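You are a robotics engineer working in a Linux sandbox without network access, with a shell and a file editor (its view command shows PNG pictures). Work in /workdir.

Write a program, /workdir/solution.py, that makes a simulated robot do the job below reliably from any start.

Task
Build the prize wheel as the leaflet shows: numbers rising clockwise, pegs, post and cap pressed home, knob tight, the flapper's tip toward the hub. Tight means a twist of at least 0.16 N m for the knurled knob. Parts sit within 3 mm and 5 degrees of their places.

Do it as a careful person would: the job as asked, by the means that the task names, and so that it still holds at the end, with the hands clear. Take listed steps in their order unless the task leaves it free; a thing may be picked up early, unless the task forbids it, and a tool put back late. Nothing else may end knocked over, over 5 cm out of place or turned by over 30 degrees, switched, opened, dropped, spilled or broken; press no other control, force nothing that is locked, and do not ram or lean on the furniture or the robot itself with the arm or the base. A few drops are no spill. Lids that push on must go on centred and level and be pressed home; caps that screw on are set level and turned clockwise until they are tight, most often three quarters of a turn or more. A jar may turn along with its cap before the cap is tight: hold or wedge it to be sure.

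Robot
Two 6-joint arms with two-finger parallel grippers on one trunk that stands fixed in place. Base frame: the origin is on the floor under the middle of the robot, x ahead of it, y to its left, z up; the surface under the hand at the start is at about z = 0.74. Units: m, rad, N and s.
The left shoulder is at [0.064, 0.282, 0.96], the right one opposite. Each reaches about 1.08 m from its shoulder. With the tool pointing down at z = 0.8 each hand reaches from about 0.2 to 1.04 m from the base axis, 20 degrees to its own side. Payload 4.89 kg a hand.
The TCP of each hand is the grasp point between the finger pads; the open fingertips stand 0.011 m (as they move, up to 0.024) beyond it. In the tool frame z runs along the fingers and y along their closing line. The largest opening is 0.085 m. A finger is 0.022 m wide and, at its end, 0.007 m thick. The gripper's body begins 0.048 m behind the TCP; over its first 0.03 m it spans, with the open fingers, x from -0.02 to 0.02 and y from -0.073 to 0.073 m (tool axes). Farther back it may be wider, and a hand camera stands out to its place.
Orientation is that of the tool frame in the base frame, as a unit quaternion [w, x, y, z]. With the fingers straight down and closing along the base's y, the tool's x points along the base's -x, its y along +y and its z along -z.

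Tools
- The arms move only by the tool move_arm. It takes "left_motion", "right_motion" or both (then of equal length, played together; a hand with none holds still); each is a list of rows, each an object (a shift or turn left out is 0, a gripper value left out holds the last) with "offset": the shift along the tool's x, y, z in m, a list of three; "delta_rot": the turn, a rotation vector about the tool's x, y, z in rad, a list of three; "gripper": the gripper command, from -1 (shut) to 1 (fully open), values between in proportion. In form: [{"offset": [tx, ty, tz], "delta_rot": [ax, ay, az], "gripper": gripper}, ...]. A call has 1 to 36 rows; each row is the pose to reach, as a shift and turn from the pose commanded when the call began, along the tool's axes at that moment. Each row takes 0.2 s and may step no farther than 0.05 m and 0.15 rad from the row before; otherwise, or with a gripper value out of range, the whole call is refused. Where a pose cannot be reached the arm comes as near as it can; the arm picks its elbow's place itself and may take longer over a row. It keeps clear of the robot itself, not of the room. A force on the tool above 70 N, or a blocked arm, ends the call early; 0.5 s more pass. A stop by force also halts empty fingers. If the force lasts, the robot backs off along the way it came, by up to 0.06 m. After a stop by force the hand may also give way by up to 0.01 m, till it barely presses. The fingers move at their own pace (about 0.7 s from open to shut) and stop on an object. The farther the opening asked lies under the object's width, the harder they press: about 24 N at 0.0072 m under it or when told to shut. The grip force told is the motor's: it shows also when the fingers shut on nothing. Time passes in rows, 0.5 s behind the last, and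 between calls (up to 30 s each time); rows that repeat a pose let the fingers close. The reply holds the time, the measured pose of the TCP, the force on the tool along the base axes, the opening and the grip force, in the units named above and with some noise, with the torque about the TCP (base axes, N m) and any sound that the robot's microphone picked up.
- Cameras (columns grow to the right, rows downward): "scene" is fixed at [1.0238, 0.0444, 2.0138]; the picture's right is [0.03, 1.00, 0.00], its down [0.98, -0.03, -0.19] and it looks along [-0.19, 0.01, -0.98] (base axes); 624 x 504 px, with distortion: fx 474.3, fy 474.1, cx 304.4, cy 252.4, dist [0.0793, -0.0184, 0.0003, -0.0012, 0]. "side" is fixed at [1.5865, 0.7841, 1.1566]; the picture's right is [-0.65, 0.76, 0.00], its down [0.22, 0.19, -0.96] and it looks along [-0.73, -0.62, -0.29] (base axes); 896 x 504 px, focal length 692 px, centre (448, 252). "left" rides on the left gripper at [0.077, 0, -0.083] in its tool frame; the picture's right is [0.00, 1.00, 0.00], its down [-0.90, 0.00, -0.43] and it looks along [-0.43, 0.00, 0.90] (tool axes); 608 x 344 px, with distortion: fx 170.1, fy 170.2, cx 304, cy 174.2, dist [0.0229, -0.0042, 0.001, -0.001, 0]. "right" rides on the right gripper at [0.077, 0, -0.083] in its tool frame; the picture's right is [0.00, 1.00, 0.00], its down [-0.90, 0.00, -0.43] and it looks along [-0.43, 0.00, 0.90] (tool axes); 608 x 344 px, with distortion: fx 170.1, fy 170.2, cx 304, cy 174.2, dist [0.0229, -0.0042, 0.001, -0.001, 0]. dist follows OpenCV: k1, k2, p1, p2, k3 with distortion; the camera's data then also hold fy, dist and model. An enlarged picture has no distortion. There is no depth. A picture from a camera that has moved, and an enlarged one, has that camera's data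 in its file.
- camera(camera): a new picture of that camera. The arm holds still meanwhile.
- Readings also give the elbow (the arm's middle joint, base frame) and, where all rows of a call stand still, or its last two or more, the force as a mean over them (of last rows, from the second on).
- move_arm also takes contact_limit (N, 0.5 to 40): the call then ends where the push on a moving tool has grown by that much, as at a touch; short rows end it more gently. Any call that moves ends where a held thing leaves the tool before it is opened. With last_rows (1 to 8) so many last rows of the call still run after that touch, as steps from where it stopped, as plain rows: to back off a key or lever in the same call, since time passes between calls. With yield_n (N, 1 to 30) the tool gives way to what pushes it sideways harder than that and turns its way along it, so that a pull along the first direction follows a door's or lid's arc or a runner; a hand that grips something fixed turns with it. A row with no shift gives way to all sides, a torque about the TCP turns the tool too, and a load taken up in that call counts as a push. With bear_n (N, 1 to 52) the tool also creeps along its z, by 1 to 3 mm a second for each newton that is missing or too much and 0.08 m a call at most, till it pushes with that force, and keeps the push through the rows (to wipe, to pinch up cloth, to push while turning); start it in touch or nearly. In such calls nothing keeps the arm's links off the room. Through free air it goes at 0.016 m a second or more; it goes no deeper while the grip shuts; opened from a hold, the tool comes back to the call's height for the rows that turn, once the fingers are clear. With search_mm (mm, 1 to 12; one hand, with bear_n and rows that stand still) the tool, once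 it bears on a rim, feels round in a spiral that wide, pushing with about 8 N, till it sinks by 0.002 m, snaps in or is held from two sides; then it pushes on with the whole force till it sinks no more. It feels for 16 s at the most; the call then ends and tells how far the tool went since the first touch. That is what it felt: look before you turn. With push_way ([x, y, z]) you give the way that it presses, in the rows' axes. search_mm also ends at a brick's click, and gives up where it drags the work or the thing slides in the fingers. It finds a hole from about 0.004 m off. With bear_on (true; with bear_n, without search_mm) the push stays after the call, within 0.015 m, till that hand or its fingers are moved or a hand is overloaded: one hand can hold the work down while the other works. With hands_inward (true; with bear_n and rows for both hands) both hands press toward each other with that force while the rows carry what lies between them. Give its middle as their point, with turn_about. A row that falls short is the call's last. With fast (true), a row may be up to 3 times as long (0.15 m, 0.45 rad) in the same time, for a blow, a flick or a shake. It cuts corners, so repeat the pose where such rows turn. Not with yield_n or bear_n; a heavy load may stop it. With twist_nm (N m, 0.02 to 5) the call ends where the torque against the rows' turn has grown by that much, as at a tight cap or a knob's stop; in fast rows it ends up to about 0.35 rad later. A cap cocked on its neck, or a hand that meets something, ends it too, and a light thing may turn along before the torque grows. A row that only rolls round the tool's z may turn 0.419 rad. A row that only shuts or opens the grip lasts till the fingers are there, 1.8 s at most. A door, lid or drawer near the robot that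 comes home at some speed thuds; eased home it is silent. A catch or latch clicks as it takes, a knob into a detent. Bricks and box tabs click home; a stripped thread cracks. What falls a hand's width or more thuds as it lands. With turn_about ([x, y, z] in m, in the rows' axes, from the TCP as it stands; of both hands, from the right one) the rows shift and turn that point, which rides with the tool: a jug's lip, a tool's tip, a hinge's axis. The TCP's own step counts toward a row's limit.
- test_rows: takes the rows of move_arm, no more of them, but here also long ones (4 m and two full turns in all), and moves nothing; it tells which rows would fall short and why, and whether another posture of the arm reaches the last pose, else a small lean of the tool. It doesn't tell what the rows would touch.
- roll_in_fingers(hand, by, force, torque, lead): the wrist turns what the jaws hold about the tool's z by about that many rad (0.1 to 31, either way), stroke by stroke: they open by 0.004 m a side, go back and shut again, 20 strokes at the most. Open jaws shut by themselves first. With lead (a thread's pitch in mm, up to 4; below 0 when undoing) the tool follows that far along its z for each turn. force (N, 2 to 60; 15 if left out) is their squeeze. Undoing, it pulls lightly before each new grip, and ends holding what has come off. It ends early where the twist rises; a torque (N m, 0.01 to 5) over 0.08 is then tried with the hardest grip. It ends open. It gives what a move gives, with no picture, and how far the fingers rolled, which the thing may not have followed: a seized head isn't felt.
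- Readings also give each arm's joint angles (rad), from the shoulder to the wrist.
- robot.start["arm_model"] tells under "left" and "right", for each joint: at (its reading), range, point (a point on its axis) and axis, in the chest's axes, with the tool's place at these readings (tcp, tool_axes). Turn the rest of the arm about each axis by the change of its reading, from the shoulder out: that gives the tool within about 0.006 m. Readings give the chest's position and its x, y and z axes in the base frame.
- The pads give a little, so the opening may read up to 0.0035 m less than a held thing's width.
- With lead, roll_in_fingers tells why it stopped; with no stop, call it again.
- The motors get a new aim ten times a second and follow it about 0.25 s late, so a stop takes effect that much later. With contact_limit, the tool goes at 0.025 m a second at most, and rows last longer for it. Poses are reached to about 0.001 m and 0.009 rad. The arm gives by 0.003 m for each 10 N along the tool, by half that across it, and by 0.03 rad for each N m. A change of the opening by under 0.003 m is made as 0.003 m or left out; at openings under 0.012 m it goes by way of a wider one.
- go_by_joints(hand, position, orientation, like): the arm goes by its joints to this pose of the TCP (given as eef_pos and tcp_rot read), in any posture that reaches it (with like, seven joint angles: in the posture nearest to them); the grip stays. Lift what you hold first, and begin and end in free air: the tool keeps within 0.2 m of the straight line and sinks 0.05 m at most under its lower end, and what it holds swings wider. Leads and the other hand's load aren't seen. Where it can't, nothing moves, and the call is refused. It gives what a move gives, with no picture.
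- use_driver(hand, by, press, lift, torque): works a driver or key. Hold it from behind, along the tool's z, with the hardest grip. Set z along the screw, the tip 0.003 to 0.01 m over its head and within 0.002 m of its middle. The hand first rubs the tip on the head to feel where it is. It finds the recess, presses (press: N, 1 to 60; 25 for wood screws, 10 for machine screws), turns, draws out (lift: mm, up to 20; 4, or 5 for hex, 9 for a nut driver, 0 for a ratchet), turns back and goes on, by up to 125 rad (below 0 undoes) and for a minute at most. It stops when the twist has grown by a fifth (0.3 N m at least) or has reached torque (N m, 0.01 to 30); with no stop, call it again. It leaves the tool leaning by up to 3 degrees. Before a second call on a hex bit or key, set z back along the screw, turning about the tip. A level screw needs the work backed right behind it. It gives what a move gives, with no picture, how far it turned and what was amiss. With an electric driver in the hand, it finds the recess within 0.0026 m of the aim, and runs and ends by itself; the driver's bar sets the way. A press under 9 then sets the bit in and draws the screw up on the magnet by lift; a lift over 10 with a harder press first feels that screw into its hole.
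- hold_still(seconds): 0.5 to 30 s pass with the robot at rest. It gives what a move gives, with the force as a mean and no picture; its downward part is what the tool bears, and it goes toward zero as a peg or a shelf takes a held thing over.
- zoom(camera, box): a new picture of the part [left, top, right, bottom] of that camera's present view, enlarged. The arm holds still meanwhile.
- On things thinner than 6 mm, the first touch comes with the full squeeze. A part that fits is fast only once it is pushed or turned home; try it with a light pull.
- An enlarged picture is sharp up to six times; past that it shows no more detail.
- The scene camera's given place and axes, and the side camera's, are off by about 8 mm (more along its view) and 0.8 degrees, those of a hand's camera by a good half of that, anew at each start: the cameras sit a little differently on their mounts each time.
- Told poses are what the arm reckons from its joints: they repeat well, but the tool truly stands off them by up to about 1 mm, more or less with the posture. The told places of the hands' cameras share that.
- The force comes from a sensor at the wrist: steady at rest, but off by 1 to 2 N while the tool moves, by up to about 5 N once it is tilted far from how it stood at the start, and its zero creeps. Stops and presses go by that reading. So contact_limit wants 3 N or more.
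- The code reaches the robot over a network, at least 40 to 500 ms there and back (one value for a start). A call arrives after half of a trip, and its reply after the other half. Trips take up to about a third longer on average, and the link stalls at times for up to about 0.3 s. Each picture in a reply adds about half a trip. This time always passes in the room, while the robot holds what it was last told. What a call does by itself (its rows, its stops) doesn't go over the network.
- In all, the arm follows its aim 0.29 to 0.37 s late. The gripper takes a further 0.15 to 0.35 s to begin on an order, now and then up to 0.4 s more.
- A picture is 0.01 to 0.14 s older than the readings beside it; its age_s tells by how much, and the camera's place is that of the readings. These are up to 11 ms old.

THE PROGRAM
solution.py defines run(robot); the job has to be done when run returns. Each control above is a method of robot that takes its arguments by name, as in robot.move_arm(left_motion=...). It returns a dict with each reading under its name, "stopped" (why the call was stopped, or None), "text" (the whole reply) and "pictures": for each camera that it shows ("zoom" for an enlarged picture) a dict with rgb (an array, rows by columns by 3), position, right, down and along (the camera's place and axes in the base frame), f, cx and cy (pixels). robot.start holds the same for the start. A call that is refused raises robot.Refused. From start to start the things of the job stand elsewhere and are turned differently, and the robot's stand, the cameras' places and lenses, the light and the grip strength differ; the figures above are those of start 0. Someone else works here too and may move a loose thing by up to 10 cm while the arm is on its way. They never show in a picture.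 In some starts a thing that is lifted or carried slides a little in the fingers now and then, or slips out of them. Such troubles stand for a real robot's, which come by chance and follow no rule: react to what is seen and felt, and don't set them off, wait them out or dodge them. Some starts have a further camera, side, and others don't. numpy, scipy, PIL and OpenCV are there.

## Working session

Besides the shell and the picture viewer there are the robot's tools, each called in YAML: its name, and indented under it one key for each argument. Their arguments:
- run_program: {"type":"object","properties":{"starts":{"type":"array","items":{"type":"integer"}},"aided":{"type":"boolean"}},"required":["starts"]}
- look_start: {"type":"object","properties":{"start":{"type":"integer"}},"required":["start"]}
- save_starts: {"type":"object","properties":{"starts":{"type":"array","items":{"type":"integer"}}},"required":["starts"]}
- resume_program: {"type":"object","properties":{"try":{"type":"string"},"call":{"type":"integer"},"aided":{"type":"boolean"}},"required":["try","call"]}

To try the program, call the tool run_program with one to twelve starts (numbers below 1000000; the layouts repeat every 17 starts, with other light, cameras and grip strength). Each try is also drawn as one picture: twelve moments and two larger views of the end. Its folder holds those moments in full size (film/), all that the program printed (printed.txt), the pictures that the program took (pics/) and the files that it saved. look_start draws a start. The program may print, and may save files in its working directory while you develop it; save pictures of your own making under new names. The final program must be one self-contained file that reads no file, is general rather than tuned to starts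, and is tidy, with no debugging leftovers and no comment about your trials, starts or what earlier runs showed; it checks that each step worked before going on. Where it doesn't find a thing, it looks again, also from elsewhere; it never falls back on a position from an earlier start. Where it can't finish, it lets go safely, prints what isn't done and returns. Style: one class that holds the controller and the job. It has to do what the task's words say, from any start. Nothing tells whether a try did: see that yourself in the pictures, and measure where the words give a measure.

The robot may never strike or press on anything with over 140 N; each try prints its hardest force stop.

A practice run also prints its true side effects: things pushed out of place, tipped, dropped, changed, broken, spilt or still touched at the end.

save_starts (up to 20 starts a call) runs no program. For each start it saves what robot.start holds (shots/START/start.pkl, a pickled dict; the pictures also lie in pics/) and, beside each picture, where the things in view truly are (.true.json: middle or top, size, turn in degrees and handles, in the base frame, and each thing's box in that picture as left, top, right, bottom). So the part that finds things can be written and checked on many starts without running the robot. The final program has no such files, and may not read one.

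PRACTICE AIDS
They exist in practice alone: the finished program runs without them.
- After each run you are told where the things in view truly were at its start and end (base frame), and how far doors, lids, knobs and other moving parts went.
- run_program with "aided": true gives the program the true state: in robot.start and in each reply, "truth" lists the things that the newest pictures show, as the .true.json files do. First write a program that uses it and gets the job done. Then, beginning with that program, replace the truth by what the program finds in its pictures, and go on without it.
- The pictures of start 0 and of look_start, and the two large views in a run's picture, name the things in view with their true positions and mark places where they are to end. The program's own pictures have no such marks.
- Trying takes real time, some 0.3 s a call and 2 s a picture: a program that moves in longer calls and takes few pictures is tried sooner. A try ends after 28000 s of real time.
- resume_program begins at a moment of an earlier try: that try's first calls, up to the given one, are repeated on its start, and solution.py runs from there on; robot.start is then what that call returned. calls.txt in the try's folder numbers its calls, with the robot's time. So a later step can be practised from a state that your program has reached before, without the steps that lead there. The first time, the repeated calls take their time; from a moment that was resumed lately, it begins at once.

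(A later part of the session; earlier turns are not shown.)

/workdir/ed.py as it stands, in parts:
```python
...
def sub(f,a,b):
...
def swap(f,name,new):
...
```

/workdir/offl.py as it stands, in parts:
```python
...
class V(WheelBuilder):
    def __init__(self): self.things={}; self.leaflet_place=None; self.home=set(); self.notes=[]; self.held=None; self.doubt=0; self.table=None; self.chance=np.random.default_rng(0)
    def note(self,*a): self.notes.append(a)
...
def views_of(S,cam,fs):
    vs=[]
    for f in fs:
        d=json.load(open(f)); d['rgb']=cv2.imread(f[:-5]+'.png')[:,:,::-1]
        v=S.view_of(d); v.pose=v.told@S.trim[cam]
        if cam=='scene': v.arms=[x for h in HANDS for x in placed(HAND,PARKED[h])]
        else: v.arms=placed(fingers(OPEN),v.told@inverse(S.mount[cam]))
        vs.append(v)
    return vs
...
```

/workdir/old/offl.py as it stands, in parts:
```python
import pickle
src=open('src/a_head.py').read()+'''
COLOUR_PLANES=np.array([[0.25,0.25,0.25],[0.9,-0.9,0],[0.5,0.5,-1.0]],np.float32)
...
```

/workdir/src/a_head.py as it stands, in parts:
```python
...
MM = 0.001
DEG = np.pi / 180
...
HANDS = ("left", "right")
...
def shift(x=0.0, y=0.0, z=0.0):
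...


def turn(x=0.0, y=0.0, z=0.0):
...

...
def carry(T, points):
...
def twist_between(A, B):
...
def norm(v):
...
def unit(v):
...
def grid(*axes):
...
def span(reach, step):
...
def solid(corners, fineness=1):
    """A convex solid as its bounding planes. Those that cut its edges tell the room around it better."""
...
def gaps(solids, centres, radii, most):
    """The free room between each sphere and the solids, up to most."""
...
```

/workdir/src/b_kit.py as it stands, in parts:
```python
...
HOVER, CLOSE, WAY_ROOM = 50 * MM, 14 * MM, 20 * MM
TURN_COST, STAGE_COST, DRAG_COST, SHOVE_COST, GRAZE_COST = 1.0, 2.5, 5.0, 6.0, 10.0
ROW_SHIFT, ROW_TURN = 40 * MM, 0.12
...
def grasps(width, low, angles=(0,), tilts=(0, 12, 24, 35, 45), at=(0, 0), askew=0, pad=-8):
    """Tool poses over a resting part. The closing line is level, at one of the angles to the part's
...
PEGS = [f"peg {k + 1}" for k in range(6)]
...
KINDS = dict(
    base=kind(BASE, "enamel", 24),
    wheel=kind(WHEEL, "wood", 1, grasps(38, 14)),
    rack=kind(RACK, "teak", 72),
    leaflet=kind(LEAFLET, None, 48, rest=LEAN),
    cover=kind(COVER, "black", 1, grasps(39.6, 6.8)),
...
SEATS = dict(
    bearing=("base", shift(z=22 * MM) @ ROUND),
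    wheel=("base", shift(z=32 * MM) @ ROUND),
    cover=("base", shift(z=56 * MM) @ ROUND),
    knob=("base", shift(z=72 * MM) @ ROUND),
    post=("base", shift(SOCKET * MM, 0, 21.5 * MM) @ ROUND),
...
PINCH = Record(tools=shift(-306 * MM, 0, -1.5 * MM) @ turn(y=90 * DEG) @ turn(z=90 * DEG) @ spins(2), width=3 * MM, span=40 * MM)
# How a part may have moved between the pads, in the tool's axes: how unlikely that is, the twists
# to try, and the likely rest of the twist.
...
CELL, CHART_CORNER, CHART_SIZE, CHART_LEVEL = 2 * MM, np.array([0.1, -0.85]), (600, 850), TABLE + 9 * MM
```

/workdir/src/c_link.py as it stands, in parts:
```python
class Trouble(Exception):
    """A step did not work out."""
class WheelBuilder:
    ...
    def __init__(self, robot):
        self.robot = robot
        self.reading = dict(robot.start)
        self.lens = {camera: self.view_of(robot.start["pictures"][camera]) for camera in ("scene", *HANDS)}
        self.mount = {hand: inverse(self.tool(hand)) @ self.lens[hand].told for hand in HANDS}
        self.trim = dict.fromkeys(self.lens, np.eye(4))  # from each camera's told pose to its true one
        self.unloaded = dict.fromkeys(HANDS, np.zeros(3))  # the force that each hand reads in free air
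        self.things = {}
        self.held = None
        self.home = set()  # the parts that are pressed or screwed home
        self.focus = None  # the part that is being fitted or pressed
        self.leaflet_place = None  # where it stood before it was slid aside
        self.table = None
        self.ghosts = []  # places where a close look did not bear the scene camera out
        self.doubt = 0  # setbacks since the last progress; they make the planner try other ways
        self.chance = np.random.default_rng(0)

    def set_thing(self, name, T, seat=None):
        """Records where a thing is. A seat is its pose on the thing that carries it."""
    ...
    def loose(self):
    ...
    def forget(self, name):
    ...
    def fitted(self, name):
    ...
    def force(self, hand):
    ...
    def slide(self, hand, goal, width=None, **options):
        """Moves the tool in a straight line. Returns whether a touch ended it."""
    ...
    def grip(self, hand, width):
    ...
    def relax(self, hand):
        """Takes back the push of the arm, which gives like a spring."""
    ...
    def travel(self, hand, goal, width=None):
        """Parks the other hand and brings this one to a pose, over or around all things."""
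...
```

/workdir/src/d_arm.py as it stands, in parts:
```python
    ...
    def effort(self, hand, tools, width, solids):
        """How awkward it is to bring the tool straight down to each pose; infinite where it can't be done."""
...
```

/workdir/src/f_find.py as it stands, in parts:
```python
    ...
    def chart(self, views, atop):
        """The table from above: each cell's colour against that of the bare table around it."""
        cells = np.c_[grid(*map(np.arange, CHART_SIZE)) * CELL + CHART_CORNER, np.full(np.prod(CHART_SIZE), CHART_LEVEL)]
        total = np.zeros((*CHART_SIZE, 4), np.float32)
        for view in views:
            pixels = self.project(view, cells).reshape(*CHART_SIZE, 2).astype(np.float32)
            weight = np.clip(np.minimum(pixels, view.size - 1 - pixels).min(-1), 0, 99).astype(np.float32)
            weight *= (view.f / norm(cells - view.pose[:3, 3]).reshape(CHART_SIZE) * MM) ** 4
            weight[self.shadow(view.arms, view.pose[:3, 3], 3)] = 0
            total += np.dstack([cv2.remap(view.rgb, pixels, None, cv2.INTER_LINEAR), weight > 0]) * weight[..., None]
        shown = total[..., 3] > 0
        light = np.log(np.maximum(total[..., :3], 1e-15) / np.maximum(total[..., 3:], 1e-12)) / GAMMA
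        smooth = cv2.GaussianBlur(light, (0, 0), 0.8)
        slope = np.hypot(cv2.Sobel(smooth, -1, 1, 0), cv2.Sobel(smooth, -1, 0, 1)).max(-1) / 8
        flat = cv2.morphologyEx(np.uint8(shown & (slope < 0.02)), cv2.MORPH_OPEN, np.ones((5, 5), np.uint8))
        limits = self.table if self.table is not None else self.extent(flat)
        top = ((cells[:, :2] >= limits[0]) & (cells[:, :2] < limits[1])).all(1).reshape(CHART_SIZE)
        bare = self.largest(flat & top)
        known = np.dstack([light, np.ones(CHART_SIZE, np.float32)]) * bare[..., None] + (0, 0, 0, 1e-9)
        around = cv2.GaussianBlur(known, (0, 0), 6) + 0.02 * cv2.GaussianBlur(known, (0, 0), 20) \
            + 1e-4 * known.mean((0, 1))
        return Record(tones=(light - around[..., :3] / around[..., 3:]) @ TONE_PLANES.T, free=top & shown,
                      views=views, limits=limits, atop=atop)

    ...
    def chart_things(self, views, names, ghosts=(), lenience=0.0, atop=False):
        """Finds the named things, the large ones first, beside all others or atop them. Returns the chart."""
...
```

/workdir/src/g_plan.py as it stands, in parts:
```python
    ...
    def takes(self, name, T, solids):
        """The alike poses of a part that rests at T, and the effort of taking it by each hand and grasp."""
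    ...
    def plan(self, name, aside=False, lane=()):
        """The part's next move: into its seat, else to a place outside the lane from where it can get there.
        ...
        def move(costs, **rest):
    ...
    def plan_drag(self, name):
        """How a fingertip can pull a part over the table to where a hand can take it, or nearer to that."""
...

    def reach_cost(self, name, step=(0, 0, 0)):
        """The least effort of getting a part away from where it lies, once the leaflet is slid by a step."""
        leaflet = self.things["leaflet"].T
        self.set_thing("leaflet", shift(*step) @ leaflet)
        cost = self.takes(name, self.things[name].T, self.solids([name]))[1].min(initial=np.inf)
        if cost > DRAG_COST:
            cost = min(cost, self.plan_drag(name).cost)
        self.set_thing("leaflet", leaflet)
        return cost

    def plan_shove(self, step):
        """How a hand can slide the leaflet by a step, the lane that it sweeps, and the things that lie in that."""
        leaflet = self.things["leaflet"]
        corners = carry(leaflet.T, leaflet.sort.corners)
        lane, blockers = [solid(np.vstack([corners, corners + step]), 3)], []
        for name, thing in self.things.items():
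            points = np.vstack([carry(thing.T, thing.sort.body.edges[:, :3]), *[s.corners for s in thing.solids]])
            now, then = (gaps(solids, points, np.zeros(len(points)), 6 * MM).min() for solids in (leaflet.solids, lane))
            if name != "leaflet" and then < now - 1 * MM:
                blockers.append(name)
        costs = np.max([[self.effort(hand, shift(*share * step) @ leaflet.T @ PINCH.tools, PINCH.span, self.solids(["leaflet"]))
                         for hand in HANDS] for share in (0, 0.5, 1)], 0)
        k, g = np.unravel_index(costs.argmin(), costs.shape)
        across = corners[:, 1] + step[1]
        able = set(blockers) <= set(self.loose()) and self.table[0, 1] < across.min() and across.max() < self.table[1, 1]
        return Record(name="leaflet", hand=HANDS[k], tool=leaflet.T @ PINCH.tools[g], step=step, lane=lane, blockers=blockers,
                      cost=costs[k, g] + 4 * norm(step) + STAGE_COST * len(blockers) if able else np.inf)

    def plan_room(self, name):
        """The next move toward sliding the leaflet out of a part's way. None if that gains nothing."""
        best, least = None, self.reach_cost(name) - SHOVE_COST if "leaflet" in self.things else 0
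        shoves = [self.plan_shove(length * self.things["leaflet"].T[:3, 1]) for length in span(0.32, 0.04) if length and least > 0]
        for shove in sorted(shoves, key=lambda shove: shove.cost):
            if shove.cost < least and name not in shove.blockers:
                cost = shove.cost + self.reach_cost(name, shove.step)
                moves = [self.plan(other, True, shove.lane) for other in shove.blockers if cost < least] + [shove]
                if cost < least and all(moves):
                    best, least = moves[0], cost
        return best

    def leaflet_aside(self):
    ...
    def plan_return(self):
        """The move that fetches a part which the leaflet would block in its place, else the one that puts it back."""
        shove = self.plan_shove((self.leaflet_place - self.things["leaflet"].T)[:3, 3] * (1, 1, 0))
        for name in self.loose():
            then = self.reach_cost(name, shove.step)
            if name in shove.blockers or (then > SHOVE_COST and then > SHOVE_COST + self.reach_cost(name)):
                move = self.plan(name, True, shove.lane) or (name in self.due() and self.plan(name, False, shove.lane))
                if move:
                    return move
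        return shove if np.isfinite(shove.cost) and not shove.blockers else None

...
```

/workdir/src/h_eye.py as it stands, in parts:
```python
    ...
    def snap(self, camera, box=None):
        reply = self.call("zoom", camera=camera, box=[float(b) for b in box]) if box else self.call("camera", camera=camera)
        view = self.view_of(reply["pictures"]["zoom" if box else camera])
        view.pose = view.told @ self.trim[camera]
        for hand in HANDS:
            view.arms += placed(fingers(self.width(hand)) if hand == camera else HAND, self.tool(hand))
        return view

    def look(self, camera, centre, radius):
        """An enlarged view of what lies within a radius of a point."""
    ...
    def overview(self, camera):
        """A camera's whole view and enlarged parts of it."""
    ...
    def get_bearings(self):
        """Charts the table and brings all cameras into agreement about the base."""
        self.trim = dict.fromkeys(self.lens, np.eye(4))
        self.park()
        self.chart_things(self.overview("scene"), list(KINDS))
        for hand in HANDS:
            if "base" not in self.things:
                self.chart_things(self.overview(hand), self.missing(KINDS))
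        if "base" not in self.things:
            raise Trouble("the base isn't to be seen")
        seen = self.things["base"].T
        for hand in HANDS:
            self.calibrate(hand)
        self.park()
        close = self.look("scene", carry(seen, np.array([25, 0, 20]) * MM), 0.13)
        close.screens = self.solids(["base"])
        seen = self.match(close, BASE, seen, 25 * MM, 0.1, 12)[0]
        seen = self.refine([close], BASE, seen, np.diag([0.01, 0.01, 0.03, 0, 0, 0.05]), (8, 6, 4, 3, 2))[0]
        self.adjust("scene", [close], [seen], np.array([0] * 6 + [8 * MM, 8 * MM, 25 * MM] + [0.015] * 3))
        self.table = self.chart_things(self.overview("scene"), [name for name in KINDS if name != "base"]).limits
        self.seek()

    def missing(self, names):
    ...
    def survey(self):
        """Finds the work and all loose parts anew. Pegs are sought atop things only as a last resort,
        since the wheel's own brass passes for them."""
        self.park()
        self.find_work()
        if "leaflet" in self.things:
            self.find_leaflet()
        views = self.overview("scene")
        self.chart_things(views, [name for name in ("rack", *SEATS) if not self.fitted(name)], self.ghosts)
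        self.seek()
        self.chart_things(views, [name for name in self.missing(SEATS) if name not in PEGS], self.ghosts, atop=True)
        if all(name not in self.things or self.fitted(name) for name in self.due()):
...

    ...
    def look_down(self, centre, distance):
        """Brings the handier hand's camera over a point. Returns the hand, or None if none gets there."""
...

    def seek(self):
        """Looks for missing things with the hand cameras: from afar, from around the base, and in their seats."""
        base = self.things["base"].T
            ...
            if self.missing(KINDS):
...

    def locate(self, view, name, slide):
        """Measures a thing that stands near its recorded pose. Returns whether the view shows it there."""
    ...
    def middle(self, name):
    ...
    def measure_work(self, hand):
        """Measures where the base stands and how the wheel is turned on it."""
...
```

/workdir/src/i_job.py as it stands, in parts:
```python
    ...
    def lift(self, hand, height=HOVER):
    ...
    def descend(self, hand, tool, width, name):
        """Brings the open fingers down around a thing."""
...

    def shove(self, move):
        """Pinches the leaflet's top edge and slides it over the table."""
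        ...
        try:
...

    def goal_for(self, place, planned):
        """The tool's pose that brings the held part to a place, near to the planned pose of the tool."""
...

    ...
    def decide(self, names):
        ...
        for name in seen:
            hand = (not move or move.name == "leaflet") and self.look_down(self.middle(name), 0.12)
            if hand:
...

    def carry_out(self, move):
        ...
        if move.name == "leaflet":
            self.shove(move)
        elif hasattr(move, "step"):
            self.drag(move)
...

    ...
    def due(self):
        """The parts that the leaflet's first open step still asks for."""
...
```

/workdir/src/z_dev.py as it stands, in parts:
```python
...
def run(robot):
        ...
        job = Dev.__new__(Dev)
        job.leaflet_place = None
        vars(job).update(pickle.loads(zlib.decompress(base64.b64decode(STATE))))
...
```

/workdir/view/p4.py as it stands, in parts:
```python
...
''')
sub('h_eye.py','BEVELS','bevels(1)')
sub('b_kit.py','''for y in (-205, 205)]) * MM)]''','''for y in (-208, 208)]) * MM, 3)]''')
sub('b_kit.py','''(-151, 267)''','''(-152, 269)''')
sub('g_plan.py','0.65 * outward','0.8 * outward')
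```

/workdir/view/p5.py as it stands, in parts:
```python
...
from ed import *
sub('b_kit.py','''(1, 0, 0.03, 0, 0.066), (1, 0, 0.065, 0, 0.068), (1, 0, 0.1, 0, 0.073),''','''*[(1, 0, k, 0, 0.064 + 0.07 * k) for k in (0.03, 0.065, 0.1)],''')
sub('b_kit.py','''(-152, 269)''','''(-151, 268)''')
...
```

```bash
cd /workdir && python3 - <<'EOF'
from ed import *
sub('a_head.py','''TURN_COST, STAGE_COST, DRAG_COST, SHOVE_COST, GRAZE_COST = 1.0, 2.5, 5.0, 6.0, 10.0''','''TURN_COST, STAGE_COST, DRAG_COST, SHOVE_COST, GRAZE_COST = 1.0, 2.5, 5.0, 6.0, 10.0''')
sub('b_kit.py','''# How a part may have moved between the pads''','''# The grips by which the base is slid a little, if a part is caught beside it: on the topmost of these things.
BASE_GRIPS = {name: grasps(width, low, (-25, 0, 25, 155, 180, 205), (0,))
              for name, width, low in (("base", 10, 38), ("wheel", 38, 50), ("cover", 39.6, 63))}
BASE_LEEWAY = 42 * MM
# How a part may have moved between the pads''')
sub('c_link.py','''        self.table = None
''','''        self.base_shift = np.zeros(3)  # how far it has been slid in all
        self.table = None
''')
swap('g_plan.py','reach_cost','''
    def reach_cost(self, name, shove=None):
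        """The least effort of getting a part away from where it lies, now or after a shove."""
        if shove:
            before = self.things[shove.name].T
            self.set_thing(shove.name, shift(*shove.step) @ before)
            cost = self.reach_cost(name)
            self.set_thing(shove.name, before)
            return cost
        cost = self.takes(name, self.things[name].T, self.solids([name]))[1].min(initial=np.inf)
        return cost if cost <= DRAG_COST else min(cost, self.plan_drag(name).cost)

    def plan_shove(self, name, step, movers, solids, tools, span):
        """How a hand can slide a thing by a step, the lane that its solids sweep, and the things that lie in that."""
        lane, blockers = [solid(np.vstack([s.corners, s.corners + step]), 3) for s in solids], []
        for other, thing in self.things.items():
            points = np.vstack([carry(thing.T, thing.sort.body.edges[:, :3]), *[s.corners for s in thing.solids]])
            room = (gaps([s], points, np.zeros(len(points)), 6 * MM).min() for s in [*solids, *lane] if other not in movers)
            if (np.diff(np.fromiter(room, float).reshape(2, -1), axis=0) < -1 * MM).any():
                blockers.append(other)
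        costs = np.max([[self.effort(hand, shift(*share * step) @ tools, span, self.solids(movers)) for hand in HANDS]
                        for share in (0, 0.5, 1)], 0)
        k, g = np.unravel_index(costs.argmin(), costs.shape)
        cost = costs[k, g] + 4 * norm(step) + STAGE_COST * len(blockers) if set(blockers) <= set(self.loose()) else np.inf
        return Record(name=name, hand=HANDS[k], tool=tools[g], span=span, step=step, lane=lane, blockers=blockers, cost=cost)

    def leaflet_shove(self, step):
        leaflet = self.things["leaflet"]
        shove = self.plan_shove("leaflet", step, ["leaflet"], leaflet.solids, leaflet.T @ PINCH.tools, PINCH.span)
        across = shove.lane[0].corners[:, 1]
        shove.cost += 0 if self.table[0, 1] < across.min() and across.max() < self.table[1, 1] else np.inf
        return shove

    def base_shove(self, step):
        """The fingers close in line with the step, so that a pad pushes the base."""
        base, movers = self.things["base"], ["base", *filter(self.fitted, SEATS)]
        holds = [holds for name, holds in BASE_GRIPS.items() if name in movers][-1]
        tools = shift(*base.T[:3, 3]) @ turn(z=np.arctan2(step[0], -step[1])) @ np.array([hold.tool for hold in holds])
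        solids = base.solids[:3] + (self.things["wheel"].solids if "wheel" in movers else [])
        shove = self.plan_shove("base", step, movers, solids, tools, holds[0].width + 10 * MM)
        shove.cost += STAGE_COST + 50 * norm(step) if norm(self.base_shift + step) < BASE_LEEWAY else np.inf
        return shove

    def shoves(self, name):
        """The ways of sliding the leaflet, or the base if it is near, that may make room at a part."""
        found = [self.leaflet_shove(length * self.things["leaflet"].T[:3, 1])
                 for length in span(0.32, 0.04) if length and "leaflet" in self.things]
        away = (self.things["base"].T[:3, 3] - self.middle(name)) * (1, 1, 0)
        if norm(away) < 0.2:
            found += [self.base_shove(carry(turn(z=angle), length * unit(away)))
                      for length, angle in grid((0.015, 0.025, 0.04), span(90 * DEG, 22.5 * DEG))]
        return sorted(found, key=lambda shove: shove.cost)
''')
import re
s=open('src/g_plan.py').read()
a=s.index('    def plan_shove(self, step):'); b=s.index('    def plan_room(')
open('src/g_plan.py','w').write(s[:a]+s[b:])
swap('g_plan.py','plan_room','''
    def plan_room(self, name):
        """The next move toward sliding something out of a part's way. None if that gains nothing."""
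        best, least = None, self.reach_cost(name) - SHOVE_COST
        for shove in self.shoves(name) if least > 0 else ():
            if shove.cost < least and name not in shove.blockers:
                cost = shove.cost + self.reach_cost(name, shove)
                moves = [self.plan(other, True, shove.lane) for other in shove.blockers if cost < least] + [shove]
                if cost < least and all(moves):
                    best, least = moves[0], cost
        return best
''')
sub('g_plan.py','shove = self.plan_shove((self.leaflet_place','shove = self.leaflet_shove((self.leaflet_place')
sub('g_plan.py','then = self.reach_cost(name, shove.step)','then = self.reach_cost(name, shove)')
sub('i_job.py','    def shove(self, move):','    def slide_leaflet(self, move):')
sub('i_job.py','''    def goal_for(self''','''    def slide_base(self, move):
        """Grips the base by its axle and slides it away from a part that is caught beside it."""
        hand, before = move.hand, self.things["base"].T
        self.travel(hand, shift(z=70 * MM) @ move.tool, move.span)
        self.measure_work(hand)
        tool = shift(*(self.things["base"].T - before)[:3, 3]) @ move.tool
        self.descend(hand, tool, move.span, "base")
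        self.grip(hand, 0)
        self.base_shift += move.step
        stuck = self.slide(hand, shift(*move.step + 3 * MM * unit(move.step)) @ tool, contact_limit=38)
        self.note("slid", twist_between(tool, self.tool(hand)) / MM, self.force(hand))
        self.relax(hand)
        self.grip(hand, move.span)
        self.set_thing("base", shift(*(self.tool(hand) - tool)[:2, 3]) @ self.things["base"].T)
        self.lift(hand, 70 * MM)
        if stuck:
            raise Trouble("the base doesn't slide freely")
        self.survey(shoved=True)

    def goal_for(self''')
sub('i_job.py','''            self.shove(move)
''','''            self.slide_leaflet(move)
        elif move.name == "base":
            self.slide_base(move)
''')
sub('i_job.py','''hand = (not move or move.name == "leaflet") and''','''hand = (not move or move.name not in SEATS) and''')
sub('h_eye.py','''        views = self.overview("scene")
        self.chart_things(views, [name for name in ("rack", *SEATS) if not self.fitted(name)], self.ghosts)
        self.seek()
''','''        views, before = self.overview("scene"), {name: self.things[name].T for name in self.loose()}
        self.chart_things(views, [name for name in ("rack", *SEATS) if not self.fitted(name)], self.ghosts)
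        for name, T in before.items():
            self.look_back(PEGS if name in PEGS else [name], T)
        self.seek()
''')
sub('h_eye.py','''    def seek(self):''','''    def look_back(self, names, T):
        """If one of some alike parts is missing, looks closely at a pose that one had and none has now."""
        others = [self.middle(name) for name in names if name in self.things]
        for name in self.missing(names)[:1]:
            centre = carry(T, KINDS[name].corners.mean(0))
            gone = any(norm(centre - other) < 9 * MM for other in others) or any(norm(T[:3, 3] - ghost) < 6 * MM for ghost in self.ghosts)
            hand = not gone and self.look_down(centre, 0.12)
            if hand:
                self.set_thing(name, T)
                if not self.locate(self.look(hand, centre, KINDS[name].radius + 25 * MM), name, 14 * MM):
                    self.forget(name)

    def seek(self):''')
sub('h_eye.py','''self.chart_things(self.overview(hand), self.missing(KINDS))
        for name in self.missing(self.due()):''','''self.chart_things(self.overview(hand), self.missing(KINDS), self.ghosts)
        for name in self.missing(self.due()):''')
sub('f_find.py','''        top = ((cells[:, :2] >= limits[0]) & (cells[:, :2] < limits[1])).all(1).reshape(CHART_SIZE)
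''','''        rim = 20 * MM * views[0].handheld  # seen at a slant, the table's edge passes for small things
        top = ((cells[:, :2] >= limits[0] + rim) & (cells[:, :2] < limits[1] - rim)).all(1).reshape(CHART_SIZE)
''')
sub('h_eye.py','''        view.pose = view.told @ self.trim[camera]
        for hand in HANDS:''','''        view.pose, view.handheld = view.told @ self.trim[camera], camera in HANDS
        for hand in HANDS:''')
EOF
sed -i 's/self.survey(shoved=True)/self.survey()/' src/i_job.py
sed -i 's/self.leaflet_place=None;/self.leaflet_place=None; self.base_shift=np.zeros(3); self.ghosts=[];/; s/v=S.view_of(d); v.pose=v.told@S.trim\[cam\]/v=S.view_of(d); v.pose=v.told@S.trim[cam]; v.handheld=cam!="scene"/' offl.py
sed -i 's/        job.leaflet_place = None/        job.leaflet_place, job.base_shift = None, np.zeros(3)/' src/z_dev.py
grep -n 'plan_shove\|reach_cost\|leaflet_place' sim.py t_*.py | head; sed -n '/def find_work/,/def look_down/p' src/h_eye.py
```

```text
sim.py:39:            S.leaflet_place=S.things[n].T if S.leaflet_place is None else S.leaflet_place; S.set_thing(n,shift(*m.step)@S.things[n].T); continue
    def find_work(self):
        """Follows the base, with all that is on it, if it has been pushed away."""
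        top = "wheel" if self.fitted("wheel") else "base"
        T = self.things[top].T
        view = self.look("scene", T[:3, 3], 0.24)
        view.screens = self.solids([top])
        found, support = self.match(view, KINDS[top].body, T, 0.11, steps=25)
        self.note("work", top, support, found)
        if support > 0.5 and norm((found - T)[:2, 3]) > 5 * MM:
            self.set_thing("base", shift(*(found - T)[:2, 3]) @ self.things["base"].T)
            view.screens = self.solids(["base"])
            self.set_thing("base", self.match(view, BASE, self.things["base"].T, 3 * MM, np.pi)[0])

    def find_leaflet(self):
        """Measures the leaflet anew. It counts as moved only if it fits clearly better elsewhere."""
        before, view = self.things["leaflet"].T, self.look("scene", self.middle("leaflet"), 0.3)
        view.screens = self.solids(["leaflet"])
        fits = [self.match(view, LEAFLET, before, slide * MM, 3 * DEG, tries=4) for slide in (15, 50, 110)]
        T, support = max(fits, key=lambda fit: fit[1] - min(3 * norm((fit[0] - before)[:3, 3]), 0.06))
        self.note("locate", "leaflet", support, T, view)
        if support > 0.55:
            self.set_thing("leaflet", T)

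    def look_down(self, centre, distance):Traceback (most recent call last):
  File "<stdin>", line 2, in <module>
  File "/workdir/ed.py", line 3, in sub
    f='/workdir/src/'+f; s=open(f).read(); assert s.count(a)==1,(f,s.count(a),a); open(f,'w').write(s.replace(a,b))
                                                  ^^^^^^^^^^^^^
AssertionError: ('/workdir/src/a_head.py', 0, 'TURN_COST, STAGE_COST, DRAG_COST, SHOVE_COST, GRAZE_COST = 1.0, 2.5, 5.0, 6.0, 10.0')
```

```bash
cd /workdir && ls && wc -l src/*.py && diff -rq src old/src_1150; cat build.py; cat ed.py
```

```text
build.py
corr0.pkl
ed.py
mont.py
offl.py
old
pics
pr.sh
rel.pkl
runs
shots
sim.py
solution.py
src
start0
survey
t_find.py
t_load.py
t_nudge.py
t_plan.py
t_truth.py
t_wheel.py
truth.pkl
view
x_drop.py
   233 src/a_head.py
   218 src/b_kit.py
   161 src/c_link.py
   111 src/d_arm.py
   127 src/e_fit.py
   183 src/f_find.py
   237 src/g_plan.py
   366 src/h_eye.py
   411 src/i_job.py
    92 src/z_dev.py
  2139 total
Files src/z_dev.py and old/src_1150/z_dev.py differ
"""python3 build.py [final] [state=FILE] [stop=NAME] [extra=FILE]"""
import sys,glob,re,base64,zlib
opt=dict(a.split('=') if '=' in a else (a,1) for a in sys.argv[1:])
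src=''.join(open(f).read() for f in sorted(glob.glob('/workdir/src/[a-y]_*.py')))
if 'final' in opt:
    src=''.join(l for l in src.splitlines(True) if not re.match(r'\s*self\.(note|checkpoint)\(',l))
else:
    dev=open('/workdir/src/z_dev.py').read()
    if 'state' in opt: dev=dev.replace('STATE = None','STATE = %r'%base64.b64encode(zlib.compress(open(opt['state'],'rb').read())).decode())
    if 'stop' in opt: dev=dev.replace('STOP = None','STOP = %r'%opt['stop'])
    src+=dev
    if 'extra' in opt: src+=open(opt['extra']).read()
open('/workdir/solution.py','w').write(src)
compile(src,'solution.py','exec')
print(len(src.splitlines()),'lines')
import re
def sub(f,a,b):
    f='/workdir/src/'+f; s=open(f).read(); assert s.count(a)==1,(f,s.count(a),a); open(f,'w').write(s.replace(a,b))
def swap(f,name,new):
    f='/workdir/src/'+f; s=open(f).read()
    m=re.search(r'    def %s\(.*?(?=\n    def |\n    @static|\n    # ---|\n\ndef |\Z)'%name,s,re.S); assert m,name
    open(f,'w').write(s[:m.start()]+new.lstrip('\n')+('\n' if m.end()==len(s) else '')+s[m.end():])
```

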